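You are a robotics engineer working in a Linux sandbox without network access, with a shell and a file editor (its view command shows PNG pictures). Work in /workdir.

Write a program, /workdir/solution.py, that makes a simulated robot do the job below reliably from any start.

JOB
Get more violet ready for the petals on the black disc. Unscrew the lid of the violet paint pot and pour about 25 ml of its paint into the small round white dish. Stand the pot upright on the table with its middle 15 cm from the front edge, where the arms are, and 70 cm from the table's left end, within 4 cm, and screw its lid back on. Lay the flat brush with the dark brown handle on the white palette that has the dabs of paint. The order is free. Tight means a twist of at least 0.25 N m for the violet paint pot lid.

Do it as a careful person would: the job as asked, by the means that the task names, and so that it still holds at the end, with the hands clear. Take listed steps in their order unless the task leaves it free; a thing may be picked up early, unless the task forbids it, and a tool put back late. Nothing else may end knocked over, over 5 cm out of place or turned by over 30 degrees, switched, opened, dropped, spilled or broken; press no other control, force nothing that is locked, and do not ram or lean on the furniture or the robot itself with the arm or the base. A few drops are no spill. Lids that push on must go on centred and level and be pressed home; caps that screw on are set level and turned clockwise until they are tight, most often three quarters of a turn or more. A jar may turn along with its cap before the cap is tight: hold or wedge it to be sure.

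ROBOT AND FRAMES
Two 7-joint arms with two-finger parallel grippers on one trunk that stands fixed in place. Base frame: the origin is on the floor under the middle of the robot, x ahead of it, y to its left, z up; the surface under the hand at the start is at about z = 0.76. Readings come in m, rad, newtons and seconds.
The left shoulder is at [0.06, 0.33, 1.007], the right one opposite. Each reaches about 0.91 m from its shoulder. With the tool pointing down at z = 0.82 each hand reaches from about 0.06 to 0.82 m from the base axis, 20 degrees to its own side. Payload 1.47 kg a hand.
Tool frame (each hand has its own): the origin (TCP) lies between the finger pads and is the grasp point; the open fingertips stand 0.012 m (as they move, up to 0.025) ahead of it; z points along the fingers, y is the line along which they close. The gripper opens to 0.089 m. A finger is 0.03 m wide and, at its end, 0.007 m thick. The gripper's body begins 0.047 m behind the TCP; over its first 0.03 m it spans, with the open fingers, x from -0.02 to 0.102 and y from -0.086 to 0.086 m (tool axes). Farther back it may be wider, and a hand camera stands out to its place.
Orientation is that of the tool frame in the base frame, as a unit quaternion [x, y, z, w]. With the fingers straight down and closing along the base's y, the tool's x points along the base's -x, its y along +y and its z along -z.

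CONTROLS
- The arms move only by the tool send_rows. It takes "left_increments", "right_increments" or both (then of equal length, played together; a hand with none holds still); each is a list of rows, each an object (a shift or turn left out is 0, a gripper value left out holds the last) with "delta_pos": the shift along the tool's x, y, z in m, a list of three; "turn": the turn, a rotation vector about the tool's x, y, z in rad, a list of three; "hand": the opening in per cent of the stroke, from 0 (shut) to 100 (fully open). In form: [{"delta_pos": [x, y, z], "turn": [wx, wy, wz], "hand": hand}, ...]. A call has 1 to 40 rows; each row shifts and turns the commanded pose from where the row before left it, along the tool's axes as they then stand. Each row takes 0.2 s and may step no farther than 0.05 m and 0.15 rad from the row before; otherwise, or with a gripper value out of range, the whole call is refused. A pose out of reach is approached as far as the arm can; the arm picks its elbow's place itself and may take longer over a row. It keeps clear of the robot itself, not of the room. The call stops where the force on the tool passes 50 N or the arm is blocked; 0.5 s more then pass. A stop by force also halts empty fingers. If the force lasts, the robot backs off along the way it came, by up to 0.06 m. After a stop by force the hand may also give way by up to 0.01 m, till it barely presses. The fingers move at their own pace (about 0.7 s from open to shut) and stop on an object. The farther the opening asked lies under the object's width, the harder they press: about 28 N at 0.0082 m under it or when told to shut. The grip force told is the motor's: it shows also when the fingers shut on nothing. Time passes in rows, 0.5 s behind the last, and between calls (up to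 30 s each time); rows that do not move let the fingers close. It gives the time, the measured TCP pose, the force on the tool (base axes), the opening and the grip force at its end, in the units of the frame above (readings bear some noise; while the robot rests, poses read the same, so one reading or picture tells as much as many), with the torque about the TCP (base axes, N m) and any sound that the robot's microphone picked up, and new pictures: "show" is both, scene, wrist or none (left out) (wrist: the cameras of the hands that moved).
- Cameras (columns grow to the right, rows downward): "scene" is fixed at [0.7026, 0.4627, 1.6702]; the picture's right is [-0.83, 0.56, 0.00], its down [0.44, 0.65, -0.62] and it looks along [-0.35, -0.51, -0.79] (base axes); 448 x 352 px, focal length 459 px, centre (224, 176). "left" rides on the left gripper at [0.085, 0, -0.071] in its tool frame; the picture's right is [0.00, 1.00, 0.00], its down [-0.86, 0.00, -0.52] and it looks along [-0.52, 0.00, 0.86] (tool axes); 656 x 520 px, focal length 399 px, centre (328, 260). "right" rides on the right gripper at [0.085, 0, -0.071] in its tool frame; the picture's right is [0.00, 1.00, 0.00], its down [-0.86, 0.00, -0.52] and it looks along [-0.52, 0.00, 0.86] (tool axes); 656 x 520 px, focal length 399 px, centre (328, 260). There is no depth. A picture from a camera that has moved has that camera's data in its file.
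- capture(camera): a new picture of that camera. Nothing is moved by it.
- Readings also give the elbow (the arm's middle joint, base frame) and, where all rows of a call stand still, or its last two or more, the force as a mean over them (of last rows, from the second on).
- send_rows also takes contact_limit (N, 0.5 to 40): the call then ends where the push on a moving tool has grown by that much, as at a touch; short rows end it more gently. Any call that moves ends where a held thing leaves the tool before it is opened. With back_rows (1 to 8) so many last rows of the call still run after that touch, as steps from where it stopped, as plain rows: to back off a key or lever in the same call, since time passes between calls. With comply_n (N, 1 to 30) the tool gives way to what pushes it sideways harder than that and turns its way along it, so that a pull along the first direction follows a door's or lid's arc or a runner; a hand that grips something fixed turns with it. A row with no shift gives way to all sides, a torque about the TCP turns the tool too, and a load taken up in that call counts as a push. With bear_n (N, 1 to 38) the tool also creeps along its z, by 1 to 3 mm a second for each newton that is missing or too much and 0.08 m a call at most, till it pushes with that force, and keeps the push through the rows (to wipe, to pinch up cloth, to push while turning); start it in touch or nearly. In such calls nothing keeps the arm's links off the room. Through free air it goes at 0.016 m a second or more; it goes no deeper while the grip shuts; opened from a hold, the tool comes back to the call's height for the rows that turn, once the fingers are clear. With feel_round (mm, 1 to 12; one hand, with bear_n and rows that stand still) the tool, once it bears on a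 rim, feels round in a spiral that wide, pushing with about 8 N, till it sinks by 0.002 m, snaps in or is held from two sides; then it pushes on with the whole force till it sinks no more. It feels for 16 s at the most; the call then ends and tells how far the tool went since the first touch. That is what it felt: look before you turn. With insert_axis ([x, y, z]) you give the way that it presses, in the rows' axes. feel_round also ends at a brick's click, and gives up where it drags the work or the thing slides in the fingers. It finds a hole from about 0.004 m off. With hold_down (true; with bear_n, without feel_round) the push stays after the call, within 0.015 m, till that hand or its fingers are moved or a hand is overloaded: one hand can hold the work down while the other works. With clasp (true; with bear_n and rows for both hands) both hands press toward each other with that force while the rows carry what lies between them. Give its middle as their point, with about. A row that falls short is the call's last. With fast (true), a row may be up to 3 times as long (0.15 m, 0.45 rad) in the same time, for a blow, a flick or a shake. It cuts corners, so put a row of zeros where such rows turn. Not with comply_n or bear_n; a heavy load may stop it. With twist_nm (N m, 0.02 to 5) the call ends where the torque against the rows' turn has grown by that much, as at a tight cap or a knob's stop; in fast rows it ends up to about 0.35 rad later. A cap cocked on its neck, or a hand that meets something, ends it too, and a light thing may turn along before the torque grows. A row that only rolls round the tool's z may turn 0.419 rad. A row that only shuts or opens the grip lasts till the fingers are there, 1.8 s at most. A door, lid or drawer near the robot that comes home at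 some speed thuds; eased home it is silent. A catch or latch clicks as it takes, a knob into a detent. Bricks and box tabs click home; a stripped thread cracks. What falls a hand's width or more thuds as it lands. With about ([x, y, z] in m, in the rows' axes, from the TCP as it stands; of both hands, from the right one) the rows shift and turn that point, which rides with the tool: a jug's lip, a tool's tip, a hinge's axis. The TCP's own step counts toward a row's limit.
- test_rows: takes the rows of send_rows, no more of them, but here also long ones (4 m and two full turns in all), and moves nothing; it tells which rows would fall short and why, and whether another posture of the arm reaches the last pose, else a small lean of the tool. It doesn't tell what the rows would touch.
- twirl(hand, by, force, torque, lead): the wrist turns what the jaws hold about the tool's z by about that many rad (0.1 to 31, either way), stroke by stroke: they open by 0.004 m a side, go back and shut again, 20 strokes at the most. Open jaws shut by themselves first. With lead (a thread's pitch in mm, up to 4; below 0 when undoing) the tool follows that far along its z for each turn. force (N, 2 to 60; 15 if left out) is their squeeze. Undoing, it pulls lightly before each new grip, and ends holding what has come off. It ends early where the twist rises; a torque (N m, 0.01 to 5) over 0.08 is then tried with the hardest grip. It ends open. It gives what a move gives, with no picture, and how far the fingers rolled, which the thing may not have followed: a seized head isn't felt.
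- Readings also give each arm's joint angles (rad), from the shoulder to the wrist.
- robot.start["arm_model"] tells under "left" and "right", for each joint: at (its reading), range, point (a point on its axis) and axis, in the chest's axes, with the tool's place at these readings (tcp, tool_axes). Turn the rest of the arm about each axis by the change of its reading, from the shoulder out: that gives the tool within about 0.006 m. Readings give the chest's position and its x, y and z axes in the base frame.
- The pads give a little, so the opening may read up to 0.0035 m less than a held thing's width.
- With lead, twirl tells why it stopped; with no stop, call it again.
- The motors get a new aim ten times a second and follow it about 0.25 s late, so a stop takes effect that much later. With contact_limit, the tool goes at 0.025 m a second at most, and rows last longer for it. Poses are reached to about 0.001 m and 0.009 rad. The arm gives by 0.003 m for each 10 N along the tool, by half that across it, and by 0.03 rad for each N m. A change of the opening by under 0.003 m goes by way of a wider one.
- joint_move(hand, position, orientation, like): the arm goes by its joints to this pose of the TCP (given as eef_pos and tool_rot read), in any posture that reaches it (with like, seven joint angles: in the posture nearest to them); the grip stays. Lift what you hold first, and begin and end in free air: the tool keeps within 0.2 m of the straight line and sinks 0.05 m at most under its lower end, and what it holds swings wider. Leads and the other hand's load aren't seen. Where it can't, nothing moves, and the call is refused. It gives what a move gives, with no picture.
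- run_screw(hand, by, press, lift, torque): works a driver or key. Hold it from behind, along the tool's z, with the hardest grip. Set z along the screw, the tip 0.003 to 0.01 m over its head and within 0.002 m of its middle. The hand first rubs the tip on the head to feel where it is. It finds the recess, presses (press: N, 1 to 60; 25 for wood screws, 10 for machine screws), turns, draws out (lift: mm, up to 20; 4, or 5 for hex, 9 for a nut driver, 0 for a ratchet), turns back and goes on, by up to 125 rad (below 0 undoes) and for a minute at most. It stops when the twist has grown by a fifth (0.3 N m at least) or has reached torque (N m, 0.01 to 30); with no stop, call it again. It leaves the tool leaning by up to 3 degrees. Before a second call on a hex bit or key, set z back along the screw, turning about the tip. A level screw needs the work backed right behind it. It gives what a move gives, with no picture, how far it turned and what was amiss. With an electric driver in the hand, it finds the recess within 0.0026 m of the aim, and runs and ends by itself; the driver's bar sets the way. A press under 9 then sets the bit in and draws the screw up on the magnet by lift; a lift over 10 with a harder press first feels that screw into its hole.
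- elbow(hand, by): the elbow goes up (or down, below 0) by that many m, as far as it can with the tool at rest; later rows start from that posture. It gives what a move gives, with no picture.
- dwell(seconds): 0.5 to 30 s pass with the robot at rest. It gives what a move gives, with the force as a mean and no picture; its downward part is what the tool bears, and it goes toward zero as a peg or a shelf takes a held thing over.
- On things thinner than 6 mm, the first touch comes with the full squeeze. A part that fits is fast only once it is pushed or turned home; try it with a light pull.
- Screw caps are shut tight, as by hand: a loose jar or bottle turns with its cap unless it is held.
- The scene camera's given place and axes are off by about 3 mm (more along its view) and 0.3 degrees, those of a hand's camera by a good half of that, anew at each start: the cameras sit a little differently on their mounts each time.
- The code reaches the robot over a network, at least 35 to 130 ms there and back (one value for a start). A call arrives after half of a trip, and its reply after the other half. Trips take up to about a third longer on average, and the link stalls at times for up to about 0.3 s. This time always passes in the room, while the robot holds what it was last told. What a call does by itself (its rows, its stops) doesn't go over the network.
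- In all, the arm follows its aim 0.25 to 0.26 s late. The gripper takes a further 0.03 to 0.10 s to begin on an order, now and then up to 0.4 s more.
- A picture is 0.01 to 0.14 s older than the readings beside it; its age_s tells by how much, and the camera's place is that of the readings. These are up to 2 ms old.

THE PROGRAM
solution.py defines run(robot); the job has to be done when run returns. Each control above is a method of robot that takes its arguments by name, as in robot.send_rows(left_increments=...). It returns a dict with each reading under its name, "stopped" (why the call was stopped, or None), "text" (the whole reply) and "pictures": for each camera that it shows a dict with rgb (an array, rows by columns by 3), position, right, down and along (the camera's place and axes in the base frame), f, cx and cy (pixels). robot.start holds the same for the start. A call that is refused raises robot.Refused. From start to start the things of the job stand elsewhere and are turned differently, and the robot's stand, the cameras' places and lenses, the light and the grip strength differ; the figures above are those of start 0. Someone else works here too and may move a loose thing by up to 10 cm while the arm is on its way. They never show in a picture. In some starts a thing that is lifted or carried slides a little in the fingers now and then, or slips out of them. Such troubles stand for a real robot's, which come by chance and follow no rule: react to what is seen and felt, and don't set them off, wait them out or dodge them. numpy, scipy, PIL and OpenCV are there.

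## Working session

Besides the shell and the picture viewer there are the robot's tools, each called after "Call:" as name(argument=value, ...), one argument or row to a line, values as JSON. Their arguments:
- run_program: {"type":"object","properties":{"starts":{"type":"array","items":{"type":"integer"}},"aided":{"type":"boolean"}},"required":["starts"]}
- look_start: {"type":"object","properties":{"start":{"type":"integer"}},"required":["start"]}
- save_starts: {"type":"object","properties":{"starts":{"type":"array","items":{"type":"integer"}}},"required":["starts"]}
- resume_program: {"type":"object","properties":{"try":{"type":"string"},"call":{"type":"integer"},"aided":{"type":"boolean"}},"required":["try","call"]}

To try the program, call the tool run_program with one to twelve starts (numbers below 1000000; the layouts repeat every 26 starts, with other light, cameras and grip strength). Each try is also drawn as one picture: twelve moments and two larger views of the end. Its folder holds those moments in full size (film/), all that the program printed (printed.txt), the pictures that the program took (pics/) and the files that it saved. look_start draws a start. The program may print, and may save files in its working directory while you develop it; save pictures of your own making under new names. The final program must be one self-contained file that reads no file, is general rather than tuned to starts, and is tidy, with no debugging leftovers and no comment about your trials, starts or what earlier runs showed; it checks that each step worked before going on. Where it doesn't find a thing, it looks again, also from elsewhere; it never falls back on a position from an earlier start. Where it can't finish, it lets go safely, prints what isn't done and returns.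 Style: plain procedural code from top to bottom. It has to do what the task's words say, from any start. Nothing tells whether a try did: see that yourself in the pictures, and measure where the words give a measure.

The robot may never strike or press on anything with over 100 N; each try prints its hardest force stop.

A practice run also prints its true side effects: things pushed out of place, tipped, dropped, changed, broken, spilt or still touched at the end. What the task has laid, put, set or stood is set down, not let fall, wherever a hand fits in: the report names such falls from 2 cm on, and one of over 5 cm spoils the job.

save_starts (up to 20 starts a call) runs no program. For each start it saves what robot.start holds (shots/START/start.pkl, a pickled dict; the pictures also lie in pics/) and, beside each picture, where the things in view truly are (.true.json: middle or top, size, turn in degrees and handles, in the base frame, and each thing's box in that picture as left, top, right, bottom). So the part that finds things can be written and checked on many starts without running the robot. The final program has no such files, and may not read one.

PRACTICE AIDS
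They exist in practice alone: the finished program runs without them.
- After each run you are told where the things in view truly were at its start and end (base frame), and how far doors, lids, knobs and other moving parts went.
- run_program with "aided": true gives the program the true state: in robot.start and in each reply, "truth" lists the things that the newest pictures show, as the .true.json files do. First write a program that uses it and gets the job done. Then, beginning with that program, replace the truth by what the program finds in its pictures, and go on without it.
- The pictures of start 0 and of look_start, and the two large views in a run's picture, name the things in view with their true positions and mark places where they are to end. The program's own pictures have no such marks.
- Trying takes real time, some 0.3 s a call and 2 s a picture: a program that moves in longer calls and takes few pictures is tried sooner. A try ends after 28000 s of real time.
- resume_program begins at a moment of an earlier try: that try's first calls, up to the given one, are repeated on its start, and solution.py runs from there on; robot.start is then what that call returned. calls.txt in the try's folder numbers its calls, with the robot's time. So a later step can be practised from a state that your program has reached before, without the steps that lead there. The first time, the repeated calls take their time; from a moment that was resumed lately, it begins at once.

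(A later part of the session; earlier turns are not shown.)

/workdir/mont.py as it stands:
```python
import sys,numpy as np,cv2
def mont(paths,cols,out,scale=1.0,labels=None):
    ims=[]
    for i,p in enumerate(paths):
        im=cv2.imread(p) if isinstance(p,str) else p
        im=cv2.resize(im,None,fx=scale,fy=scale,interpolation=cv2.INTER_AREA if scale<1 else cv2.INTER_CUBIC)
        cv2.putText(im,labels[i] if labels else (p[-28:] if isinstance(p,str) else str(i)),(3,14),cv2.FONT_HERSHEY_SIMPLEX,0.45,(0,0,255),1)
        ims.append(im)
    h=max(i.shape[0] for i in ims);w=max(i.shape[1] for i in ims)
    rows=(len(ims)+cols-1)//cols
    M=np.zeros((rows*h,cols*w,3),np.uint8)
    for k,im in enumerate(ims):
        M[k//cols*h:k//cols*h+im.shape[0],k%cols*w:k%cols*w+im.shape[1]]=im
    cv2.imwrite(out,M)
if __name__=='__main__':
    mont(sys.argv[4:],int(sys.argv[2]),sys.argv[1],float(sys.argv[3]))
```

```bash
cd /workdir; for s in 1 6 8 22; do echo "=== $s"; cat runs/007_start$s/log.txt | cut -c1-330; done
```

```text
=== 1
[2.0|4] move left [0.3401 0.2004 1.1497] err [ 0.1  0.4 -0.3] [ 0.1 -0.1  0.1] None q [1.3, -0.407, -0.714, 1.772, -0.08, 1.936, -2.499] F [-0.7, 0.2, -0.3]  w 0.0889 0.0
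[2.0|4] move right [ 0.3607 -0.1489  1.0991] err [ 0.7  1.1 -0.9] [ 0.  -0.1  0. ] None q [0.745, -0.302, -0.215, 1.941, 0.026, 1.644, -2.597] F [0.6, 0.3, -1.0]  w 0.0887 0.1
[4.8|6] move right [ 0.3646 -0.0101  0.8303] err [-1.4 -0.1  0.3] [ 0.1  0.3 -0.1] None q [0.84, 0.122, -0.031, 2.327, 0.014, 0.693, -2.342] F [0.4, 0.0, -0.3]  w 0.0003 22.8
[6.6|8] move right [ 0.3655 -0.0102  0.7966] err [-0.5 -0.2 -0.4] [-0.2 -0.3 -0.1] None q [0.84, 0.201, -0.028, 2.347, -0.002, 0.592, -2.327] F [-0.6, -0.1, 0.5] [0.15, -0.09, -0.18] w 0.0003 22.7
[9.9|12] move right [ 0.3661 -0.0097  0.7843] err [0.1 0.3 4.3] [ 0.2 -0.1  0.3] stopped in row 14 (right hand): the force on the tool changed by as much as was asked; the commanded pose now lies on the row's line, as far along as the tool got q [0.827, 0.232, -0.019, 2.351, 0.01, 0.555, -2.349] F [-0.2, -0.1, 0.2]  w 0.0003 22.
     >> stopped in row 14 (right hand): the force on the tool changed by as much as was asked; the commanded pose now lies on the row's line, as far along as the tool got
[12.5|15]  weigh 2 R [-0.03, -0.01, 0.06] L [-0.01, 0.05, -0.04]
[12.5|15] touch right [ 0.3661 -0.0097  0.7843]  None q [0.827, 0.232, -0.019, 2.351, 0.01, 0.553, -2.349] F [-0.8, -0.6, 0.8] [-0.03, -0.01, 0.06] w 0.0003 22.7
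[13.7|17] move right [ 0.3674 -0.0109  0.8304] err [ 1.4 -0.9  0.4] [-0.2 -0.1 -0.1] None q [0.82, 0.126, -0.014, 2.323, -0.002, 0.695, -2.332] F [-0.2, -0.6, -0.1]  w 0.0003 22.2
[15.1|18] move right [ 0.3657 -0.0999  0.8314] err [-0.3  0.1  1.4] [ 0.1  0.5 -0.1] None q [0.721, -0.051, -0.079, 2.534, 0.005, 0.663, -2.501] F [0.3, 0.1, 0.1]  w 0.0003 22.8
[16.9|20] move right [ 0.3649 -0.0997  0.798 ] err [-1.1  0.3  1. ] [-0.2 -0.1 -0.1] None q [0.721, 0.035, -0.072, 2.562, -0.003, 0.545, -2.489] F [-0.1, 0.8, -0.5] [0.24, -0.1, -0.11] w 0.0003 22.6
[19.8|23] move right [ 0.3655 -0.0993  0.7884] err [-0.5  0.7  8.4] [-0.2 -0.1 -0.1] stopped in row 11 (right hand): the force on the tool changed by as much as was asked; the commanded pose now lies on the row's line, as far along as the tool got q [0.717, 0.068, -0.068, 2.562, 0.002, 0.513, -2.492] F [-0.2, -0.6, -0.1]  w 0.00
     >> stopped in row 11 (right hand): the force on the tool changed by as much as was asked; the commanded pose now lies on the row's line, as far along as the tool got
[22.4|28]  weigh 2 R [-0.02, -0.07, 0.1] L [-0.01, 0.14, 0.05]
[22.4|28] touch right [ 0.3655 -0.0993  0.7884]  None q [0.717, 0.066, -0.07, 2.564, 0.0, 0.511, -2.492] F [-0.2, 0.2, 0.7] [-0.02, -0.07, 0.1] w 0.0003 22.6
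[23.6|29] move right [ 0.3636 -0.1005  0.8303] err [-2.4 -0.5  0.3] [0.3 0.1 0.3] None q [0.71, -0.059, -0.065, 2.55, 0.0, 0.649, -2.503] F [0.9, 0.3, 0.5]  w 0.0003 23.0
[25.9|32] move right [ 0.4039 -0.1502  1.0511] err [ 3.9 -0.2  1.1] [-0.1  0.   0.1] None q [0.637, -0.312, -0.131, 2.114, -0.044, 1.337, -2.621] F [-0.2, -0.7, 0.6]  w 0.0888 0.1
[29.1|36] roll 4.71 right [ 0.4019 -0.1488  1.0486]  None q [-0.023, -0.349, 0.431, 2.121, 0.147, 1.342, 1.929] F [-0.2, 0.7, 0.1]  w 0.0888 0.0
[33.3|42] move right [0.4196 0.0182 0.9501] err [-0.4 -1.8  0.1] [-0.  -0.1  0.3] None q [0.192, 0.208, 0.112, 2.442, 1.822, 1.412, 0.468] F [-0.7, -0.2, 0.3]  w 0.0888 0.0
[33.3|42] move left [0.4194 0.2003 0.9196] err [-0.6  0.3 -0.4] [-0.2 -0.2 -0.1] None q [1.246, -0.365, -0.855, 2.424, -0.326, 0.984, -2.534] F [-0.3, -0.1, 0.3]  w 0.0889 0.0
[35.5|45] move left [0.4195 0.2009 0.8403] err [-0.5  0.9  0.3] [-0.   0.2  0.2] None q [1.323, -0.138, -0.986, 2.529, -0.178, 0.698, -2.66] F [0.3, 0.9, 0.7] [0.15, -0.01, -0.28] w 0.0667 0.1
[37.4|48] grip 0 left [0.4196 0.2008 0.8407]  None q [1.323, -0.14, -0.986, 2.529, -0.178, 0.7, -2.66] F [0.7, -0.2, -0.1] [-0.08, 0.06, 0.24] w 0.0436 27.8
[39.4|51] move left [0.4197 0.198  0.9545] err [-0.3 -2.  -0.5] [-0.   0.2  0.2] None q [1.248, -0.408, -0.817, 2.349, -0.328, 1.105, -2.512] F [0.2, -0.3, -0.8]  w 0.0436 27.4
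[41.3|55] move left [0.4214 0.1294 0.9562] err [ 1.4 -0.6  1.2] [ 0.2 -0.2 -0.3] None q [1.344, -0.251, -0.784, 2.258, -0.208, 1.072, -2.47] F [-0.3, -0.6, -1.0] [0.08, -0.25, -1.04] w 0.0436 28.1
[71.9|94]  weigh 30 R [-0.03, -0.02, 0.0] L [0.05, -0.04, -1.18]
[102.5|137]  weigh 30 R [-0.01, -0.05, 0.04] L [-0.03, 0.01, -1.18]
[133.1|179]  weigh 30 R [0.01, -0.07, -0.01] L [0.04, 0.02, -1.12]
[163.7|217]  weigh 30 R [0.0, 0.02, -0.01] L [0.04, 0.0, -1.17]
[164.9|220] move right [0.4192 0.031  0.902 ] err [-0.8  1.   0. ] [-0.1 -0.1 -0.1] None q [0.209, 0.363, 0.126, 2.4, 1.862, 1.41, 0.349] F [-0.2, 0.7, 0.1]  w 0.0888 0.1
[167.1|223] move right [0.421  0.1284 0.9044] err [ 1.  -1.6  2.4] [-0.1  0.  -0.1] None q [0.342, 0.459, 0.237, 2.234, 2.046, 1.25, 0.351] F [0.3, -0.1, 0.1] [0.09, -0.01, -0.01] w 0.0888 0.0
[168.8|226] grip 0 right [0.422  0.1283 0.9042]  None q [0.342, 0.459, 0.237, 2.232, 2.047, 1.248, 0.351] F [0.5, -0.2, 0.3] [0.58, -0.2, 0.18] w 0.0496 28.0
[171.4|229]  weigh 2 R [0.4, -0.42, 0.17] L [-0.44, 0.34, -1.27]
[189.6|255] twirl left [0.4204 0.1291 0.9639]  it has come off its thread and is still held q [0.644, -0.185, -0.127, 2.248, -0.03, 1.077, 2.628] F [0.4, 0.2, 0.7]  w 0.0436 28.2
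     >> fingers rolled: -5.253
     >> strokes: 3
     >> stopped: it has come off its thread and is still held
[192.2|259]  weigh 2 R [-0.24, -0.18, -0.09] L [0.33, -0.02, -0.07]
[193.8|263] move left [0.4206 0.1283 1.0031] err [ 0.3 -0.9 -0.6] [0. 0. 0.] None q [0.639, -0.211, -0.117, 2.159, -0.03, 1.192, 2.63] F [-0.3, 1.1, 0.4]  w 0.0436 28.1
   T violet paint pot [0.421, 0.13, 0.91] -90.0 0 [0.875, 0.945]
   T violet paint pot lid [0.42, 0.129, 0.989] -149.0 0 [0.983, 0.996]
[199.4|274]  weigh 5 R [0.02, 0.0, 0.01] L [0.05, 0.04, -0.09]
[202.8|283] move right [ 0.3672 -0.1253  0.902 ] err [ 1.2 -1.3  0. ] [0.2 0.2 0. ] None q [-0.066, 0.229, -0.08, 2.625, 1.436, 1.632, 0.288] F [0.9, -0.5, 0.2]  w 0.0496 28.0
[202.8|283] move left [0.3998 0.1305 1.0312] err [-0.2  0.5  1.2] [-0.2  0.   0.2] None q [0.686, -0.29, -0.138, 2.152, -0.038, 1.276, 2.138] F [0.0, 0.3, 0.5]  w 0.0436 27.2
[204.8|290] move left [ 0.3665 -0.0241  0.9679] err [ 0.5  0.9 -2.1] [ 0.2  0.1 -0.1] None q [0.787, -0.089, 0.019, 2.175, 0.15, 0.939, 2.295] F [0.1, -0.9, -0.4]  w 0.0436 28.0
[206.8|298] move right [ 0.3649 -0.1399  0.8634] err [-1.1  0.9  0.2] [-0.3 -0.5  0.1] None q [0.023, -0.021, -0.04, 2.702, 1.351, 1.187, 0.49] F [0.5, 0.0, 0.0]  w 0.0496 27.6
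[208.6|306] move right [ 0.3671 -0.1486  0.8237] err [ 1.1  1.8 -1. ] [ 0.4  0.2 -0.2] None q [0.122, -0.093, 0.093, 2.719, 1.229, 0.784, 0.757] F [-0.1, -0.5, 0.3]  w 0.0496 27.9
[212.0|333] move right [ 0.3647 -0.1549  0.8196] err [-1.3 -2.  -0.4] [-0.2  0.1  0.1] None q [0.152, -0.168, 0.267, 2.737, 0.777, 0.55, 1.321] F [0.0, 0.3, 0.3]  w 0.0496 27.9
   T violet paint pot [0.365, -0.148, 0.82] -90.0 69 [0.784, 0.856]
   T mixing dish [0.366, -0.1, 0.774] -100.0 0 [0.76, 0.789]
   T brown flat brush [0.69, -0.042, 0.765] 121.0 0 [0.76, 0.77]
   T paint palette [0.594, -0.197, 0.765] -89.0 0 [0.76, 0.771]
   T violet paint pot lid [0.367, -0.025, 0.954] -179.0 10 [0.944, 0.965]
[214.2|355]  weigh 1.5 R [0.05, 0.18, -0.12] L [0.16, 0.02, -0.07]
   T violet paint pot [0.365, -0.149, 0.82] -90.0 69 [0.784, 0.856]
   T mixing dish [0.366, -0.1, 0.774] -100.0 0 [0.76, 0.789]
   T brown flat brush [0.69, -0.042, 0.765] 121.0 0 [0.76, 0.77]
   T paint palette [0.594, -0.197, 0.765] -89.0 0 [0.76, 0.771]
   T violet paint pot lid [0.367, -0.025, 0.954] -179.0 10 [0.944, 0.965]
[216.4|377]  weigh 1.5 R [0.17, 0.1, 0.17] L [0.02, -0.17, 0.01]
   T violet paint pot [0.365, -0.149, 0.82] -90.0 69 [0.784, 0.856]
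   T mixing dish [0.366, -0.1, 0.774] -100.0 0 [0.76, 0.789]
   T brown flat brush [0.69, -0.042, 0.765] 121.0 0 [0.76, 0.77]
   T paint palette [0.594, -0.197, 0.765] -89.0 0 [0.76, 0.771]
   T violet paint pot lid [0.367, -0.025, 0.954] -179.0 10 [0.944, 0.965]
[218.6|397]  weigh 1.5 R [-0.06, 0.02, -0.15] L [-0.01, 0.08, -0.15]
   T violet paint pot [0.365, -0.149, 0.82] -90.0 69 [0.784, 0.856]
   T mixing dish [0.366, -0.1, 0.774] -100.0 0 [0.76, 0.789]
   T brown flat brush [0.69, -0.042, 0.765] 121.0 0 [0.76, 0.77]
   T paint palette [0.594, -0.197, 0.765] -89.0 0 [0.76, 0.771]
   T violet paint pot lid [0.367, -0.025, 0.954] -179.0 10 [0.944, 0.965]
[220.8|418]  weigh 1.5 R [0.02, 0.07, 0.17] L [0.13, -0.12, 0.2]
   T violet paint pot [0.365, -0.149, 0.82] -90.0 69 [0.784, 0.856]
   T mixing dish [0.366, -0.1, 0.774] -100.0 0 [0.76, 0.789]
   T brown flat brush [0.69, -0.042, 0.765] 121.0 0 [0.76, 0.77]
   T paint palette [0.594, -0.197, 0.765] -89.0 0 [0.76, 0.771]
   T violet paint pot lid [0.367, -0.025, 0.954] -179.0 10 [0.944, 0.965]
[223.0|435]  weigh 1.5 R [-0.12, 0.17, 0.04] L [0.22, 0.08, -0.3]
   T violet paint pot [0.365, -0.149, 0.82] -90.0 69 [0.784, 0.856]
   T mixing dish [0.366, -0.1, 0.774] -100.0 0 [0.76, 0.789]
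   T brown flat brush [0.69, -0.042, 0.765] 121.0 0 [0.76, 0.77]
   T paint palette [0.594, -0.197, 0.765] -89.0 0 [0.76, 0.771]
   T violet paint pot lid [0.367, -0.025, 0.954] -179.0 10 [0.944, 0.965]
[225.2|452]  weigh 1.5 R [-0.02, -0.14, 0.1] L [0.06, -0.24, 0.04]
   T violet paint pot [0.365, -0.149, 0.82] -90.0 69 [0.784, 0.856]
   T mixing dish [0.366, -0.1, 0.774] -100.0 0 [0.76, 0.789]
   T brown flat brush [0.69, -0.042, 0.765] 121.0 0 [0.76, 0.77]
   T paint palette [0.594, -0.197, 0.765] -89.0 0 [0.76, 0.771]
   T violet paint pot lid [0.367, -0.025, 0.954] -179.0 10 [0.944, 0.965]
[226.9|466] move right [ 0.3674 -0.1499  0.8275] err [ 1.4 -0.4  0.2] [0.2 0.  0.2] None q [0.115, -0.086, 0.058, 2.716, 1.243, 0.836, 0.709] F [0.0, 0.5, 0.1]  w 0.0496 27.7
[228.2|474] move right [ 0.3658 -0.1399  0.8647] err [-0.2  0.9  1.5] [-0.  -0.   0.1] None q [0.033, -0.021, -0.052, 2.698, 1.347, 1.19, 0.503] F [0.4, 0.5, -0.3]  w 0.0496 27.9
[229.8|482] move right [ 0.3663 -0.123   0.9005] err [ 0.3  1.  -1.5] [-0.   0.1 -0.1] None q [-0.049, 0.23, -0.091, 2.628, 1.447, 1.63, 0.281] F [0.5, 0.0, 0.1]  w 0.0496 27.7
   T violet paint pot [0.366, -0.121, 0.907] -90.0 1 [0.871, 0.942]
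   T mixing dish [0.366, -0.1, 0.774] -100.0 0 [0.76, 0.789]
   T brown flat brush [0.69, -0.042, 0.765] 121.0 0 [0.76, 0.77]
   T paint palette [0.594, -0.197, 0.765] -89.0 0 [0.76, 0.771]
   T violet paint pot lid [0.367, -0.025, 0.954] -179.0 10 [0.944, 0.965]
[231.9|491] move left [0.4207 0.1261 1.0235] err [ 0.4 -3.1 -0.2] [-0.3  0.  -0.3] None q [0.653, -0.218, -0.124, 2.107, -0.03, 1.25, 2.63] F [-0.1, -0.5, 0.0]  w 0.0436 27.2
[235.7|501] move right [0.4211 0.1279 0.9054] err [ 0.  -0.6  1.6] [-0.2 -0.1 -0.2] None q [0.361, 0.45, 0.218, 2.238, 2.053, 1.251, 0.358] F [-0.1, 0.4, 0.2] [-0.15, 0.43, -0.03] w 0.0496 27.6
[237.3|506] move left [0.4195 0.1295 1.0044] err [-0.8  0.3  0.7] [ 0.  -0.2 -0.1] None q [0.646, -0.218, -0.122, 2.162, -0.035, 1.194, 2.63] F [-0.2, -0.2, -0.4] [-0.05, -0.13, -0.05] w 0.0436 27.9
   T violet paint pot [0.421, 0.13, 0.911] -90.0 0 [0.876, 0.947]
   T violet paint pot lid [0.419, 0.13, 0.991] -149.0 0 [0.984, 0.997]
[239.2|510] move left [0.4196 0.1298 0.9698] err [-0.7  0.6  0.1] [ 0.  -0.2 -0.1] None q [0.637, -0.194, -0.119, 2.239, -0.031, 1.094, 2.627] F [0.1, 0.3, -0.6] [0.26, -0.18, 0.24] w 0.0436 27.9
[241.3|515] move left [0.4211 0.1304 0.9653] err [ 0.8  1.2 13.6] [ 0.  -0.2 -0.1] stopped in row 8 (left hand): the force on the tool changed by as much as was asked; the commanded pose now lies on the row's line, as far along as the tool got q [0.634, -0.188, -0.12, 2.246, -0.031, 1.08, 2.623] F [-0.4, -0.2, 1.0]  w 0.0436 27.
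     >> stopped in row 8 (left hand): the force on the tool changed by as much as was asked; the commanded pose now lies on the row's line, as far along as the tool got
[242.9|518]  weigh 1 R [-0.15, 0.0, 0.19] L [0.23, 0.03, 0.55]
   T violet paint pot [0.421, 0.129, 0.91] -90.0 0 [0.875, 0.945]
   T mixing dish [0.366, -0.1, 0.774] -100.0 0 [0.76, 0.789]
   T brown flat brush [0.69, -0.042, 0.765] 121.0 0 [0.76, 0.77]
   T paint palette [0.594, -0.197, 0.765] -89.0 0 [0.76, 0.771]
   T violet paint pot lid [0.42, 0.131, 0.951] -149.0 0 [0.945, 0.958]
[282.2|603] twirl left [0.4209 0.1296 0.9605]  the twist at the wrist rose to the torque asked for q [0.546, -0.171, -0.033, 2.243, -0.019, 1.08, -0.223] F [-0.4, 0.5, -0.2] [0.09, -0.14, -0.1] w 0.0645 0.2
     >> fingers rolled: 9.948
     >> strokes: 5
     >> stopped: the twist at the wrist rose to the torque asked for
   T violet paint pot [0.421, 0.129, 0.91] -96.0 0 [0.875, 0.945]
   T mixing dish [0.366, -0.1, 0.774] -100.0 0 [0.76, 0.789]
   T brown flat brush [0.69, -0.042, 0.765] 121.0 0 [0.76, 0.77]
   T paint palette [0.594, -0.197, 0.765] -89.0 0 [0.76, 0.771]
   T violet paint pot lid [0.421, 0.129, 0.942] -14.0 0 [0.935, 0.948]
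[283.7|607] move left [0.4215 0.1283 0.9557] err [ 0.4 -0.2  0.7] [0. 0. 0.] None q [0.546, -0.164, -0.031, 2.25, -0.017, 1.065, -0.222] F [0.8, 0.2, -0.1] [-0.12, -0.05, -0.23] w 0.0645 0.0
[285.4|611] grip 0 left [0.4218 0.1285 0.9559]  None q [0.546, -0.164, -0.031, 2.25, -0.019, 1.065, -0.22] F [-0.2, -0.4, -0.7] [0.15, 0.23, -0.07] w 0.043 28.0
[286.5|613] grip 100 right [0.4211 0.1274 0.9037]  None q [0.36, 0.456, 0.216, 2.238, 2.051, 1.255, 0.354] F [0.1, -0.5, 0.1] [-0.17, -0.03, -0.1] w 0.0887 0.0
[288.1|617] move right [0.42   0.0292 0.8996] err [ 0.  -0.8 -2.4] [-0.   0.2  0. ] None q [0.208, 0.374, 0.12, 2.396, 1.855, 1.417, 0.349] F [0.1, -0.6, 0.0]  w 0.0887 0.0
[318.8|665]  weigh 30 R [-0.02, -0.02, 0.02] L [-0.04, 0.01, -0.01]
[349.4|707]  weigh 30 R [0.01, 0.01, -0.03] L [0.01, -0.04, -0.04]
[379.9|758]  weigh 30 R [0.02, -0.03, 0.0] L [-0.03, 0.0, 0.0]
[410.5|808]  weigh 30 R [-0.04, 0.03, -0.03] L [0.01, -0.01, -0.02]
[414.7|816] move right [ 0.4199 -0.0988  1.0521] err [-0.1  1.2  2.1] [-0.1 -0.1 -0.2] None q [0.145, -0.192, 0.387, 1.984, 0.072, 1.333, 2.082] F [0.0, 0.4, 1.0]  w 0.0887 0.0
[416.7|820] move left [0.4211 0.1282 0.8587] err [ 1.1 -1.8 -1.3] [ 0.  -0.   0.1] None q [0.538, -0.017, -0.024, 2.398, -0.017, 0.771, -0.22] F [-0.5, 0.7, -1.3]  w 0.043 28.0
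[419.1|823] move left [0.4206 0.1305 0.841 ] err [0.6 0.5 9. ] [-0.  -0.1  0.1] stopped in row 9 (left hand): the force on the tool changed by as much as was asked; the commanded pose now lies on the row's line, as far along as the tool got q [0.534, 0.016, -0.024, 2.421, -0.016, 0.714, -0.223] F [0.2, 0.6, 0.0]  w 0.043 27.7
     >> stopped in row 9 (left hand): the force on the tool changed by as much as was asked; the commanded pose now lies on the row's line, as far along as the tool got
[420.3|825] grip 80 left [0.4206 0.1305 0.8411]  None q [0.534, 0.016, -0.024, 2.421, -0.016, 0.714, -0.223] F [-0.3, 0.4, 0.4] [0.13, 0.06, -0.1] w 0.0706 0.0
[421.9|828] move left [0.4196 0.1298 0.9519] err [-0.4 -0.2  1.9] [-0.   0.3 -0.4] None q [0.527, -0.164, -0.014, 2.26, -0.014, 1.059, -0.234] F [0.0, 0.0, 0.5]  w 0.0706 0.1
< truncated lines 135-443 >
...072, 0.574, -2.321] F [0.1, 0.8, 0.0] [-0.04, -0.18, 0.26] w 0.0 22.6
[13.9|17] move right [0.3493 0.014  0.83  ] err [0.3 0.  0. ] [0.3 0.  0.1] None q [1.037, 0.143, -0.168, 2.306, 0.045, 0.691, -2.307] F [0.1, 0.6, -0.1]  w 0.0 23.3
[15.3|19] move right [ 0.3486 -0.0743  0.8296] err [-0.4  1.7 -0.4] [ 0.   0.3 -0.3] None q [0.946, -0.038, -0.223, 2.527, -0.009, 0.656, -2.405] F [0.1, 0.3, -0.4]  w 0.0 22.4
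[17.1|21] move right [ 0.3479 -0.0771  0.7971] err [-1.1 -1.1  0.1] [-0.  -0.3  0.2] None q [0.941, 0.04, -0.216, 2.564, 0.009, 0.534, -2.428] F [0.3, 0.8, -0.2] [0.07, 0.14, 0.13] w 0.0 23.0
[19.9|24] move right [ 0.35   -0.078   0.7883] err [ 1.  -2.   8.3] [-0.  -0.3  0.1] stopped in row 11 (right hand): the force on the tool changed by as much as was asked; the commanded pose now lies on the row's line, as far along as the tool got q [0.934, 0.068, -0.215, 2.564, 0.021, 0.506, -2.442] F [-0.1, 0.0, 0.0]  w 0.0 22
     >> stopped in row 11 (right hand): the force on the tool changed by as much as was asked; the commanded pose now lies on the row's line, as far along as the tool got
[22.6|27]  weigh 2 R [0.1, -0.02, 0.33] L [0.11, -0.03, 0.12]
[22.6|27] touch right [ 0.3499 -0.078   0.7883]  None q [0.934, 0.068, -0.215, 2.564, 0.021, 0.506, -2.442] F [-0.7, -0.2, -0.1] [0.1, -0.02, 0.33] w 0.0 22.5
[23.8|29] move right [ 0.3494 -0.0748  0.8304] err [0.4 1.2 0.4] [ 0.   0.2 -0.3] None q [0.929, -0.042, -0.208, 2.529, -0.01, 0.656, -2.407] F [0.7, 0.3, 0.7]  w 0.0 22.8
[26.2|31] move right [ 0.3992 -0.1515  1.0501] err [-0.8 -1.5  0.1] [ 0.   0.1 -0.1] None q [0.815, -0.34, -0.281, 2.131, -0.094, 1.342, -2.567] F [0.2, -0.1, 0.7]  w 0.0889 0.0
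[29.5|35] roll 4.71 right [ 0.3999 -0.1494  1.0506]  None q [0.157, -0.333, 0.281, 2.122, 0.094, 1.342, 1.972] F [-0.2, -0.7, 0.1]  w 0.0889 0.2
[33.7|41] move right [0.4205 0.0196 0.9485] err [ 0.5 -0.4 -1.5] [ 0.1 -0.2  0.1] None q [0.361, 0.215, -0.058, 2.442, 1.845, 1.443, 0.468] F [-0.4, 0.0, 0.0]  w 0.0889 0.1
[33.7|41] move left [0.4189 0.1499 0.9189] err [-1.1 -0.1 -1.1] [-0.   0.   0.1] None q [1.098, -0.204, -0.613, 2.365, -0.143, 0.951, -2.56] F [-0.6, -0.2, -0.5]  w 0.0889 0.1
[36.0|44] move left [0.4205 0.151  0.8412] err [0.5 1.  1.2] [-0.   0.   0.1] None q [1.1, -0.023, -0.639, 2.463, -0.019, 0.698, -2.665] F [0.3, 0.8, -0.8] [-0.22, 0.01, -0.1] w 0.0666 0.0
[37.5|47] grip 0 left [0.4206 0.1508 0.8414]  None q [1.1, -0.023, -0.639, 2.461, -0.021, 0.698, -2.663] F [-0.5, 0.2, -0.1] [0.26, -0.06, 0.14] w 0.0436 27.9
[39.6|50] move left [0.4196 0.1472 0.9555] err [-0.4 -2.8  0.5] [-0.   0.   0.1] None q [1.138, -0.257, -0.627, 2.292, -0.171, 1.066, -2.531] F [0.3, 0.3, -1.1]  w 0.0436 27.4
[41.0|53] move left [0.4196 0.1297 0.9544] err [-0.4 -0.3 -0.6] [ 0.   0.  -0.3] None q [1.157, -0.218, -0.614, 2.267, -0.143, 1.058, -2.524] F [0.0, 0.7, -0.3] [-0.29, -0.31, -0.97] w 0.0436 28.1
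[71.6|94]  weigh 30 R [0.02, 0.08, 0.02] L [0.01, 0.02, -1.16]
[102.2|136]  weigh 30 R [-0.02, 0.03, 0.02] L [0.0, 0.05, -1.1]
[132.9|177]  weigh 30 R [0.03, -0.02, 0.02] L [0.0, 0.0, -1.17]
[163.5|219]  weigh 30 R [0.11, 0.06, -0.03] L [-0.01, 0.0, -1.14]
[164.7|222] move right [0.4198 0.0292 0.9026] err [-0.2 -0.8  0.6] [-0.2  0.1  0.1] None q [0.417, 0.358, -0.093, 2.403, 1.888, 1.477, 0.374] F [0.5, 1.0, 0.2]  w 0.0889 0.1
[167.2|225] move right [0.4194 0.1307 0.9017] err [-0.6  0.7 -0.3] [-0.1  0.1 -0.2] None q [0.539, 0.454, 0.038, 2.239, 2.094, 1.318, 0.379] F [0.4, 0.4, 0.2] [-0.16, 0.11, 0.04] w 0.0889 0.2
[168.9|227] grip 0 right [0.4193 0.1307 0.9017]  None q [0.539, 0.454, 0.038, 2.239, 2.094, 1.318, 0.379] F [0.5, 0.2, -0.6] [-0.14, 0.0, -0.01] w 0.0493 27.9
[171.5|231]  weigh 2 R [-0.03, -0.06, 0.17] L [0.15, 0.1, -1.29]
[189.8|256] twirl left [0.4196 0.1292 0.9622]  it has come off its thread and is still held q [0.538, -0.185, -0.028, 2.255, -0.005, 1.07, 2.606] F [0.4, 0.1, -0.4]  w 0.0436 27.5
     >> fingers rolled: -5.253
     >> strokes: 3
     >> stopped: it has come off its thread and is still held
[192.4|260]  weigh 2 R [0.06, 0.13, 0.11] L [-0.04, -0.09, -0.22]
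[194.1|265] move left [0.4192 0.1283 1.003 ] err [-0.3 -0.9  0.9] [0. 0. 0.] None q [0.532, -0.215, -0.019, 2.164, -0.003, 1.19, 2.608] F [0.3, -0.1, 0.3]  w 0.0436 27.5
   T violet paint pot [0.419, 0.129, 0.908] -90.0 0 [0.873, 0.943]
   T violet paint pot lid [0.419, 0.129, 0.989] -149.0 0 [0.982, 0.996]
[199.7|277]  weigh 5 R [0.0, 0.02, 0.08] L [-0.02, -0.04, -0.1]
[203.2|286] move right [ 0.3498 -0.1006  0.9019] err [ 0.8 -0.6 -0.1] [-0.1  0.1 -0.2] None q [0.18, 0.187, -0.244, 2.693, 1.529, 1.627, 0.267] F [-0.6, 0.0, -1.5]  w 0.0493 27.8
[203.2|286] move left [0.3998 0.1307 1.0283] err [-0.2  0.7 -1.7] [0.1 0.1 0.5] None q [0.581, -0.284, -0.045, 2.155, -0.014, 1.271, 2.121] F [1.1, -0.7, 0.6]  w 0.0436 27.7
[205.0|292] move left [ 0.3483 -0.0017  0.9688] err [-0.7 -0.7 -1.2] [ 0.   0.1 -0.2] None q [0.689, -0.188, 0.108, 2.274, 0.175, 0.939, 2.269] F [0.8, 0.1, -0.1]  w 0.0436 27.8
[207.0|299] move right [ 0.348  -0.1158  0.8635] err [-1.   1.   0.3] [ 0.1 -0.2  0.1] None q [0.262, -0.063, -0.188, 2.754, 1.428, 1.141, 0.494] F [-0.4, 0.5, -1.0]  w 0.0493 27.4
[209.1|308] move right [ 0.3496 -0.1276  0.824 ] err [ 0.6 -1.2 -0.7] [0.2 0.2 0.2] None q [0.347, -0.129, -0.035, 2.761, 1.286, 0.726, 0.78] F [0.5, 0.3, -1.1]  w 0.0493 27.7
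[212.5|335] move right [ 0.348  -0.1285  0.8199] err [-1.   0.4 -0.1] [-0.3 -0.2  0.1] None q [0.358, -0.182, 0.173, 2.763, 0.778, 0.492, 1.415] F [0.0, 0.2, -0.7]  w 0.0493 27.1
   T violet paint pot [0.348, -0.123, 0.824] -91.0 69 [0.788, 0.859]
   T mixing dish [0.35, -0.075, 0.774] 31.0 0 [0.76, 0.789]
   T brown flat brush [0.69, -0.092, 0.765] 121.0 0 [0.76, 0.77]
   T paint palette [0.594, -0.247, 0.765] -89.0 0 [0.76, 0.771]
   T violet paint pot lid [0.349, -0.004, 0.955] -179.0 10 [0.945, 0.965]
[214.8|358]  weigh 1.5 R [-0.04, -0.23, -0.85] L [0.05, 0.13, -0.05]
   T violet paint pot [0.348, -0.123, 0.824] -91.0 69 [0.788, 0.859]
   T mixing dish [0.35, -0.075, 0.774] 31.0 0 [0.76, 0.789]
   T brown flat brush [0.69, -0.092, 0.765] 121.0 0 [0.76, 0.77]
   T paint palette [0.594, -0.247, 0.765] -89.0 0 [0.76, 0.771]
   T violet paint pot lid [0.349, -0.004, 0.955] -179.0 10 [0.945, 0.965]
[217.0|380]  weigh 1.5 R [0.09, 0.17, -0.83] L [0.03, -0.02, -0.1]
   T violet paint pot [0.348, -0.123, 0.824] -91.0 69 [0.788, 0.859]
   T mixing dish [0.35, -0.075, 0.774] 31.0 0 [0.76, 0.789]
   T brown flat brush [0.69, -0.092, 0.765] 121.0 0 [0.76, 0.77]
   T paint palette [0.594, -0.247, 0.765] -89.0 0 [0.76, 0.771]
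   T violet paint pot lid [0.349, -0.004, 0.955] -179.0 10 [0.945, 0.965]
[219.3|402]  weigh 1.5 R [0.02, 0.06, -0.77] L [0.08, 0.23, -0.09]
   T violet paint pot [0.348, -0.123, 0.824] -91.0 69 [0.788, 0.859]
   T mixing dish [0.35, -0.075, 0.774] 31.0 0 [0.76, 0.789]
   T brown flat brush [0.69, -0.092, 0.765] 121.0 0 [0.76, 0.77]
   T paint palette [0.594, -0.247, 0.765] -89.0 0 [0.76, 0.771]
   T violet paint pot lid [0.349, -0.004, 0.955] -179.0 10 [0.945, 0.965]
[221.5|422]  weigh 1.5 R [0.14, 0.08, -0.82] L [0.12, -0.06, -0.14]
   T violet paint pot [0.348, -0.123, 0.824] -91.0 69 [0.788, 0.859]
   T mixing dish [0.35, -0.075, 0.774] 31.0 0 [0.76, 0.789]
   T brown flat brush [0.69, -0.092, 0.765] 121.0 0 [0.76, 0.77]
   T paint palette [0.594, -0.247, 0.765] -89.0 0 [0.76, 0.771]
   T violet paint pot lid [0.349, -0.004, 0.955] -179.0 10 [0.945, 0.965]
[223.8|439]  weigh 1.5 R [0.16, -0.06, -0.79] L [0.16, -0.07, -0.07]
   T violet paint pot [0.348, -0.123, 0.824] -91.0 69 [0.788, 0.859]
   T mixing dish [0.35, -0.075, 0.774] 31.0 0 [0.76, 0.789]
   T brown flat brush [0.69, -0.092, 0.765] 121.0 0 [0.76, 0.77]
   T paint palette [0.594, -0.247, 0.765] -89.0 0 [0.76, 0.771]
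   T violet paint pot lid [0.349, -0.004, 0.955] -179.0 10 [0.945, 0.965]
[226.0|456]  weigh 1.5 R [-0.17, 0.13, -0.92] L [0.21, -0.05, 0.04]
   T violet paint pot [0.348, -0.123, 0.824] -91.0 69 [0.788, 0.859]
   T mixing dish [0.35, -0.075, 0.774] 31.0 0 [0.76, 0.789]
   T brown flat brush [0.69, -0.092, 0.765] 121.0 0 [0.76, 0.77]
   T paint palette [0.594, -0.247, 0.765] -89.0 0 [0.76, 0.771]
   T violet paint pot lid [0.349, -0.004, 0.955] -179.0 10 [0.945, 0.965]
[227.8|468] move right [ 0.3489 -0.1259  0.8278] err [-0.1 -0.4  0.5] [-0.1  0.  -0.1] None q [0.344, -0.129, -0.058, 2.763, 1.319, 0.768, 0.735] F [0.4, 0.5, -0.8]  w 0.0493 27.9
[229.3|475] move right [ 0.3494 -0.1157  0.8621] err [ 0.4  1.1 -1.1] [ 0.2 -0.   0.1] None q [0.26, -0.052, -0.187, 2.749, 1.431, 1.143, 0.49] F [-0.6, -0.5, -1.1]  w 0.0493 27.1
[230.9|483] move right [ 0.3497 -0.1     0.9026] err [0.7 0.  0.6] [-0.  -0.2 -0.2] None q [0.176, 0.187, -0.237, 2.693, 1.531, 1.628, 0.26] F [-0.7, -0.3, -1.2]  w 0.0493 28.0
   T violet paint pot [0.35, -0.101, 0.909] -90.0 0 [0.874, 0.944]
   T mixing dish [0.35, -0.075, 0.774] 31.0 0 [0.76, 0.789]
   T brown flat brush [0.69, -0.092, 0.765] 121.0 0 [0.76, 0.77]
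   T paint palette [0.594, -0.247, 0.765] -89.0 0 [0.76, 0.771]
   T violet paint pot lid [0.349, -0.004, 0.955] -179.0 10 [0.945, 0.965]
[233.1|491] move left [0.4195 0.1298 1.0235] err [0.  0.6 1.4] [-0.2  0.1  0.1] None q [0.478, -0.227, 0.024, 2.117, 0.01, 1.25, 2.594] F [0.1, 0.8, -0.9]  w 0.0436 28.1
[236.9|502] move right [0.4194 0.1302 0.9011] err [ 0.1 -0.5 -0.4] [0.1 0.3 0.3] None q [0.532, 0.457, 0.042, 2.238, 2.087, 1.321, 0.384] F [0.3, -0.2, -1.2] [-0.21, -0.16, -0.75] w 0.0493 27.9
[238.6|507] move left [0.4193 0.1298 1.001 ] err [-0.2  0.6 -1.1] [-0.2  0.1 -0. ] None q [0.475, -0.216, 0.028, 2.171, 0.012, 1.183, 2.592] F [0.3, 0.4, 0.1] [-0.02, -0.14, -0.31] w 0.0436 28.1
   T violet paint pot [0.419, 0.129, 0.907] -90.0 0 [0.872, 0.943]
   T violet paint pot lid [0.419, 0.13, 0.987] -149.0 0 [0.98, 0.994]
[240.4|511] move left [0.4187 0.1301 0.9693] err [-0.8  0.9  1.2] [ 0.1 -0.2  0. ] None q [0.471, -0.197, 0.037, 2.246, 0.003, 1.089, 2.599] F [-0.5, -0.3, 0.0] [-0.04, -0.07, -0.17] w 0.0436 27.5
[243.5|518] move left [0.4208 0.1275 0.9547] err [ 1.3 -1.7  4.6] [-0.   0.2 -0. ] stopped in row 12 (left hand): the force on the tool changed by as much as was asked; the commanded pose now lies on the row's line, as far along as the tool got q [0.469, -0.169, 0.038, 2.26, 0.009, 1.052, 2.597] F [-0.7, 0.7, -0.4]  w 0.0436 27.
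     >> stopped in row 12 (left hand): the force on the tool changed by as much as was asked; the commanded pose now lies on the row's line, as far along as the tool got
[245.2|522]  weigh 1 R [1.0, 1.18, -0.74] L [-1.18, -1.08, 0.42]
   T violet paint pot [0.421, 0.128, 0.906] -91.0 0 [0.87, 0.941]
   T mixing dish [0.35, -0.075, 0.774] 31.0 0 [0.76, 0.789]
   T brown flat brush [0.69, -0.092, 0.765] 121.0 0 [0.76, 0.77]
   T paint palette [0.594, -0.247, 0.765] -89.0 0 [0.76, 0.771]
   T violet paint pot lid [0.421, 0.128, 0.941] -149.0 0 [0.934, 0.947]
[262.6|560] twirl left [0.4209 0.1275 0.9521]  the twist at the wrist rose to the torque asked for q [0.654, -0.164, -0.141, 2.26, -0.017, 1.049, -1.127] F [0.2, 0.2, 0.1] [-0.26, -0.04, -0.02] w 0.0639 0.0
     >> fingers rolled: 4.573
     >> strokes: 3
     >> stopped: the twist at the wrist rose to the torque asked for
   T violet paint pot [0.42, 0.129, 0.906] -100.0 0 [0.871, 0.941]
   T mixing dish [0.35, -0.075, 0.774] 31.0 0 [0.76, 0.789]
   T brown flat brush [0.69, -0.092, 0.765] 121.0 0 [0.76, 0.77]
   T paint palette [0.594, -0.247, 0.765] -89.0 0 [0.76, 0.771]
   T violet paint pot lid [0.421, 0.129, 0.938] -65.0 0 [0.931, 0.945]
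[264.2|564] move left [0.4202 0.1308 0.9551] err [0.9 0.1 0.1] [0.  0.  0.1] None q [0.651, -0.176, -0.143, 2.262, -0.019, 1.058, -1.133] F [0.0, 0.6, -0.4] [-0.18, -0.2, 0.07] w 0.0639 0.0
[266.0|568] grip 0 left [0.4202 0.1311 0.9553]  None q [0.651, -0.178, -0.143, 2.265, -0.021, 1.056, -1.129] F [2.4, 0.3, -0.3] [1.39, -0.07, -0.04] w 0.0428 27.7
[267.2|570] grip 100 right [0.4201 0.1288 0.8996]  None q [0.529, 0.461, 0.04, 2.236, 2.082, 1.325, 0.379] F [0.3, -0.3, -0.7] [-0.2, -0.02, -0.2] w 0.0889 0.1
[268.8|574] move right [0.421  0.0293 0.9013] err [ 1.  -0.7 -0.7] [-0.1  0.2  0.1] None q [0.38, 0.367, -0.058, 2.396, 1.881, 1.47, 0.37] F [-0.7, 0.3, 0.6]  w 0.0889 0.0
[299.5|619]  weigh 30 R [-0.02, -0.01, 0.01] L [-0.04, 0.04, 0.04]
[330.1|665]  weigh 30 R [0.0, -0.03, 0.03] L [-0.02, 0.0, -0.06]
[360.7|706]  weigh 30 R [0.04, 0.02, 0.03] L [0.01, -0.04, -0.01]
[391.3|750]  weigh 30 R [-0.03, 0.01, 0.01] L [-0.01, -0.02, 0.0]
[395.6|758] move right [ 0.4189 -0.1004  1.0509] err [-1.1 -0.4  0.9] [ 0.4  0.1 -0.3] None q [0.318, -0.187, 0.225, 1.997, 0.049, 1.326, 2.105] F [-0.3, 1.3, -0.7]  w 0.0889 0.1
[397.6|762] move left [0.4188 0.1304 0.8604] err [-1.2  0.4  0.4] [ 0.1 -0.1  0.1] None q [0.644, -0.033, -0.14, 2.41, 0.005, 0.768, -1.148] F [-0.2, -0.7, 0.2]  w 0.0428 27.3
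[399.8|767] move left [0.4206 0.1303 0.8445] err [ 0.6  0.3 12.5] [-0.  -0.2  0.1] stopped in row 8 (left hand): the force on the tool changed by as much as was asked; the commanded pose now lies on the row's line, as far along as the tool got q [0.641, 0.007, -0.138, 2.423, 0.012, 0.717, -1.157] F [0.2, -0.2, 0.5]  w 0.0428 27.
     >> stopped in row 8 (left hand): the force on the tool changed by as much as was asked; the commanded pose now lies on the row's line, as far along as the tool got
[401.1|768] grip 80 left [0.4206 0.1303 0.8445]  None q [0.641, 0.007, -0.138, 2.423, 0.012, 0.717, -1.157] F [0.8, -0.1, 0.5] [0.04, -0.11, 0.01] w 0.0714 0.1
[402.7|771] move left [0.4198 0.1286 0.9491] err [-0.2 -1.4 -0.9] [-0.2  0.3  0.1] None q [0.63, -0.166, -0.122, 2.271, -0.005, 1.042, -1.14] F [0.8, -0.1, -0.6]  w 0.0714 0.0
   T violet paint pot [0.42, 0.129, 0.795] -100.0 0 [0.76, 0.83]
   T violet paint pot lid [0.42, 0.129, 0.827] -66.0 0 [0.821, 0.834]
[405.4|775] move left [0.3611 0.3519 1.1024] err [1.1 1.9 2.4] [ 0.2  0.2 -0.1] None q [0.433, -0.625, -0.34, 2.168, -0.192, 1.583, -1.499] F [-0.3, 0.5, 0.3]  w 0.0714 0.1
[408.0|780] move right [ 0.35   -0.0082  0.8876] err [ 1.  -0.   0.9] [ 0.2 -0.1  0.1] None q [0.466, 0.117, 0.449, 2.129, -0.209, 1.093, 2.601] F [0.7, 0.5, 1.1] [0.32, 0.01, -0.27] w 0.0889 0.1
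   PIC (0.2, 90, 103)
[410.8|785] move right [ 0.3479 -0.1018  0.9031] err [-1.1  0.8  0.1] [-0.1  0.1  0. ] None q [0.466, -0.393, 0.012, 2.716, 0.754, 0.712, 1.492] F [0.5, -0.3, -0.9] [0.14, -0.2, 0.32] w 0.0889 0.1
   PIC (0.2, 90, 60)
[414.3|791] move right [ 0.3721 -0.0897  0.9028] err [ 0.1 -0.4 -0.2] [-0.2 -0.2 -0.1] None q [0.496, 0.054, -0.07, 2.185, 0.442, 1.257, 0.735] F [0.2, -0.6, 0.3] [0.16, 0.0, -0.11] w 0.0889 0.1
   PIC (0.2, 150, 60)
[418.9|797] move right [0.349  0.0403 0.8342] err [ 0.  -0.4  0.4] [ 0.  -0.   0.1] None q [1.065, 0.726, 0.033, 1.454, -0.354, 1.682, 2.761] F [0.4, 0.2, -0.2] [0.02, 0.0, 0.06] w 0.0889 0.0
   PIC (0.2, 90, 135)
```

```bash
cd /workdir; for s in 1 6 8 22; do echo "=== $s"; grep -E "weigh|twirl|>> (fing|strok|stopped:)|touch" runs/007_start$s/log.txt | cut -c1-95 | awk '!/weigh 1.5/ || (c++%3==0)'; done
```

```text
=== 1
[12.5|15]  weigh 2 R [-0.03, -0.01, 0.06] L [-0.01, 0.05, -0.04]
[12.5|15] touch right [ 0.3661 -0.0097  0.7843]  None q [0.827, 0.232, -0.019, 2.351, 0.01, 0.5
[22.4|28]  weigh 2 R [-0.02, -0.07, 0.1] L [-0.01, 0.14, 0.05]
[22.4|28] touch right [ 0.3655 -0.0993  0.7884]  None q [0.717, 0.066, -0.07, 2.564, 0.0, 0.511
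[71.9|94]  weigh 30 R [-0.03, -0.02, 0.0] L [0.05, -0.04, -1.18]
[102.5|137]  weigh 30 R [-0.01, -0.05, 0.04] L [-0.03, 0.01, -1.18]
[133.1|179]  weigh 30 R [0.01, -0.07, -0.01] L [0.04, 0.02, -1.12]
[163.7|217]  weigh 30 R [0.0, 0.02, -0.01] L [0.04, 0.0, -1.17]
[171.4|229]  weigh 2 R [0.4, -0.42, 0.17] L [-0.44, 0.34, -1.27]
[189.6|255] twirl left [0.4204 0.1291 0.9639]  it has come off its thread and is still held q [
     >> fingers rolled: -5.253
     >> strokes: 3
     >> stopped: it has come off its thread and is still held
[192.2|259]  weigh 2 R [-0.24, -0.18, -0.09] L [0.33, -0.02, -0.07]
[199.4|274]  weigh 5 R [0.02, 0.0, 0.01] L [0.05, 0.04, -0.09]
[214.2|355]  weigh 1.5 R [0.05, 0.18, -0.12] L [0.16, 0.02, -0.07]
[220.8|418]  weigh 1.5 R [0.02, 0.07, 0.17] L [0.13, -0.12, 0.2]
[242.9|518]  weigh 1 R [-0.15, 0.0, 0.19] L [0.23, 0.03, 0.55]
[282.2|603] twirl left [0.4209 0.1296 0.9605]  the twist at the wrist rose to the torque asked 
     >> fingers rolled: 9.948
     >> strokes: 5
     >> stopped: the twist at the wrist rose to the torque asked for
[318.8|665]  weigh 30 R [-0.02, -0.02, 0.02] L [-0.04, 0.01, -0.01]
[349.4|707]  weigh 30 R [0.01, 0.01, -0.03] L [0.01, -0.04, -0.04]
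[379.9|758]  weigh 30 R [0.02, -0.03, 0.0] L [-0.03, 0.0, 0.0]
[410.5|808]  weigh 30 R [-0.04, 0.03, -0.03] L [0.01, -0.01, -0.02]
=== 6
[12.3|14]  weigh 2 R [0.01, -0.05, 0.18] L [0.08, -0.02, 0.13]
[12.3|14] touch right [ 0.3899 -0.1086  0.7845]  None q [1.143, 0.134, -0.536, 2.517, 0.134, 0.
[22.1|27]  weigh 2 R [-0.15, 0.18, 0.42] L [0.01, 0.02, -0.01]
[22.1|27] touch right [ 0.3878 -0.1989  0.7884]  None q [1.026, -0.021, -0.651, 2.667, -0.021, 
[71.3|97]  weigh 30 R [-0.02, 0.0, 0.03] L [-0.02, 0.02, -1.19]
[101.9|142]  weigh 30 R [-0.04, -0.05, -0.02] L [-0.04, 0.01, -1.17]
[132.5|184]  weigh 30 R [-0.01, 0.02, 0.01] L [0.05, 0.04, -1.21]
[163.1|224]  weigh 30 R [0.03, -0.01, -0.03] L [0.0, -0.01, -1.16]
[170.7|236]  weigh 2 R [0.32, -0.03, -0.16] L [-0.21, -0.04, -1.24]
[188.4|262] twirl left [0.4202 0.1263 0.9641]  it has come off its thread and is still held q [
     >> fingers rolled: -5.253
     >> strokes: 3
     >> stopped: it has come off its thread and is still held
[190.9|268]  weigh 2 R [0.11, -0.07, -0.06] L [0.1, -0.11, -0.06]
[198.2|285]  weigh 5 R [-0.05, -0.02, 0.03] L [0.1, 0.1, -0.05]
[214.3|371]  weigh 1.5 R [-0.07, -0.09, 0.02] L [0.06, -0.15, -0.02]
[220.9|433]  weigh 1.5 R [-0.06, -0.16, -0.1] L [-0.01, 0.21, -0.03]
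[244.3|541]  weigh 1 R [0.01, 0.25, -0.05] L [-0.06, -0.09, 0.17]
[283.9|627] twirl left [0.4206 0.1267 0.9615]  the twist at the wrist rose to the torque asked 
     >> fingers rolled: 9.948
     >> strokes: 5
     >> stopped: the twist at the wrist rose to the torque asked for
[320.6|688]  weigh 30 R [-0.02, -0.02, 0.0] L [0.01, -0.03, 0.02]
[351.2|733]  weigh 30 R [0.03, -0.01, -0.06] L [-0.02, -0.03, -0.03]
[381.8|769]  weigh 30 R [-0.05, 0.05, 0.05] L [-0.02, 0.02, -0.02]
[412.3|819]  weigh 30 R [-0.02, 0.02, -0.03] L [0.02, 0.02, 0.0]
=== 8
[12.1|14]  weigh 2 R [-0.17, 0.0, 0.26] L [-0.18, 0.15, 0.01]
[12.1|14] touch right [ 0.39   -0.0335  0.7843]  None q [1.503, 0.332, -0.756, 2.327, 0.401, 0.
[21.7|28]  weigh 2 R [0.35, -0.13, 0.33] L [0.13, 0.07, 0.13]
[21.7|28] touch right [ 0.3882 -0.124   0.7884]  None q [1.525, 0.143, -0.941, 2.538, 0.227, 0.
[70.3|95]  weigh 30 R [0.03, -0.03, -0.01] L [0.02, -0.04, -1.12]
[100.9|137]  weigh 30 R [-0.02, -0.01, -0.02] L [-0.04, -0.01, -1.17]
[131.5|179]  weigh 30 R [-0.02, 0.02, -0.03] L [-0.01, 0.05, -1.16]
[162.0|219]  weigh 30 R [0.03, 0.03, 0.02] L [-0.04, 0.0, -1.18]
[169.6|231]  weigh 2 R [-2.95, -0.9, 0.21] L [2.84, 0.85, -1.61]
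[188.1|255] twirl left [0.4205 0.1311 0.9621]  it has come off its thread and is still held q [
     >> fingers rolled: -5.428
     >> strokes: 3
     >> stopped: it has come off its thread and is still held
[190.7|259]  weigh 2 R [-0.06, 0.08, 0.0] L [0.04, 0.04, 0.01]
[197.8|272]  weigh 5 R [-0.13, 0.14, 0.05] L [-0.07, 0.02, -0.1]
[213.1|355]  weigh 1.5 R [-0.03, -0.04, -0.96] L [0.07, 0.01, 0.05]
[219.6|416]  weigh 1.5 R [0.03, 0.09, -0.76] L [-0.12, -0.17, -0.07]
[242.3|521]  weigh 1 R [0.11, 0.09, -1.05] L [0.08, 0.02, 0.29]
[284.1|622] twirl left [0.4186 0.1309 0.9583]  None q [0.3, -0.194, 0.194, 2.271, 0.049, 1.056,
     >> fingers rolled: 12.008
     >> strokes: 5
[320.5|694]  weigh 30 R [0.02, -0.06, 0.04] L [0.0, -0.04, -0.02]
[351.1|745]  weigh 30 R [-0.01, 0.02, -0.04] L [-0.07, 0.03, 0.03]
[381.7|792]  weigh 30 R [0.03, -0.01, 0.0] L [-0.03, 0.04, 0.03]
[412.2|837]  weigh 30 R [0.01, -0.04, 0.01] L [0.02, 0.01, 0.01]
=== 22
[12.6|15]  weigh 2 R [-0.04, -0.18, 0.26] L [0.01, 0.04, 0.09]
[12.6|15] touch right [0.3497 0.0139 0.7845]  None q [1.045, 0.255, -0.169, 2.32, 0.072, 0.574,
[22.6|27]  weigh 2 R [0.1, -0.02, 0.33] L [0.11, -0.03, 0.12]
[22.6|27] touch right [ 0.3499 -0.078   0.7883]  None q [0.934, 0.068, -0.215, 2.564, 0.021, 0.
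[71.6|94]  weigh 30 R [0.02, 0.08, 0.02] L [0.01, 0.02, -1.16]
[102.2|136]  weigh 30 R [-0.02, 0.03, 0.02] L [0.0, 0.05, -1.1]
[132.9|177]  weigh 30 R [0.03, -0.02, 0.02] L [0.0, 0.0, -1.17]
[163.5|219]  weigh 30 R [0.11, 0.06, -0.03] L [-0.01, 0.0, -1.14]
[171.5|231]  weigh 2 R [-0.03, -0.06, 0.17] L [0.15, 0.1, -1.29]
[189.8|256] twirl left [0.4196 0.1292 0.9622]  it has come off its thread and is still held q [
     >> fingers rolled: -5.253
     >> strokes: 3
     >> stopped: it has come off its thread and is still held
[192.4|260]  weigh 2 R [0.06, 0.13, 0.11] L [-0.04, -0.09, -0.22]
[199.7|277]  weigh 5 R [0.0, 0.02, 0.08] L [-0.02, -0.04, -0.1]
[214.8|358]  weigh 1.5 R [-0.04, -0.23, -0.85] L [0.05, 0.13, -0.05]
[221.5|422]  weigh 1.5 R [0.14, 0.08, -0.82] L [0.12, -0.06, -0.14]
[245.2|522]  weigh 1 R [1.0, 1.18, -0.74] L [-1.18, -1.08, 0.42]
[262.6|560] twirl left [0.4209 0.1275 0.9521]  the twist at the wrist rose to the torque asked 
     >> fingers rolled: 4.573
     >> strokes: 3
     >> stopped: the twist at the wrist rose to the torque asked for
[299.5|619]  weigh 30 R [-0.02, -0.01, 0.01] L [-0.04, 0.04, 0.04]
[330.1|665]  weigh 30 R [0.0, -0.03, 0.03] L [-0.02, 0.0, -0.06]
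[360.7|706]  weigh 30 R [0.04, 0.02, 0.03] L [0.01, -0.04, -0.01]
[391.3|750]  weigh 30 R [-0.03, 0.01, 0.01] L [-0.01, -0.02, 0.0]
```

```bash
cd /workdir; ls runs/007_start1/pics | grep png | tr '\n' ' '; python3 mont.py v/a.png 4 0.7 $(for s in 6 1 22 8; do ls runs/007_start$s/pics/*right.png | tail -4; done)
```

```text
000_left.png 000_right.png 000_scene.png 001_left.png 001_right.png 018_left.png 018_right.png 033_right.png 040_left.png 044_left.png 048_left.png 051_left.png 053_left.png 055_left.png 057_left.png 059_left.png 061_left.png 066_left.png 068_right.png 069_left.png 074_left.png 077_left.png 081_right.png 094_left.png 096_right.png 097_right.png 098_right.png 100_right.png 
```

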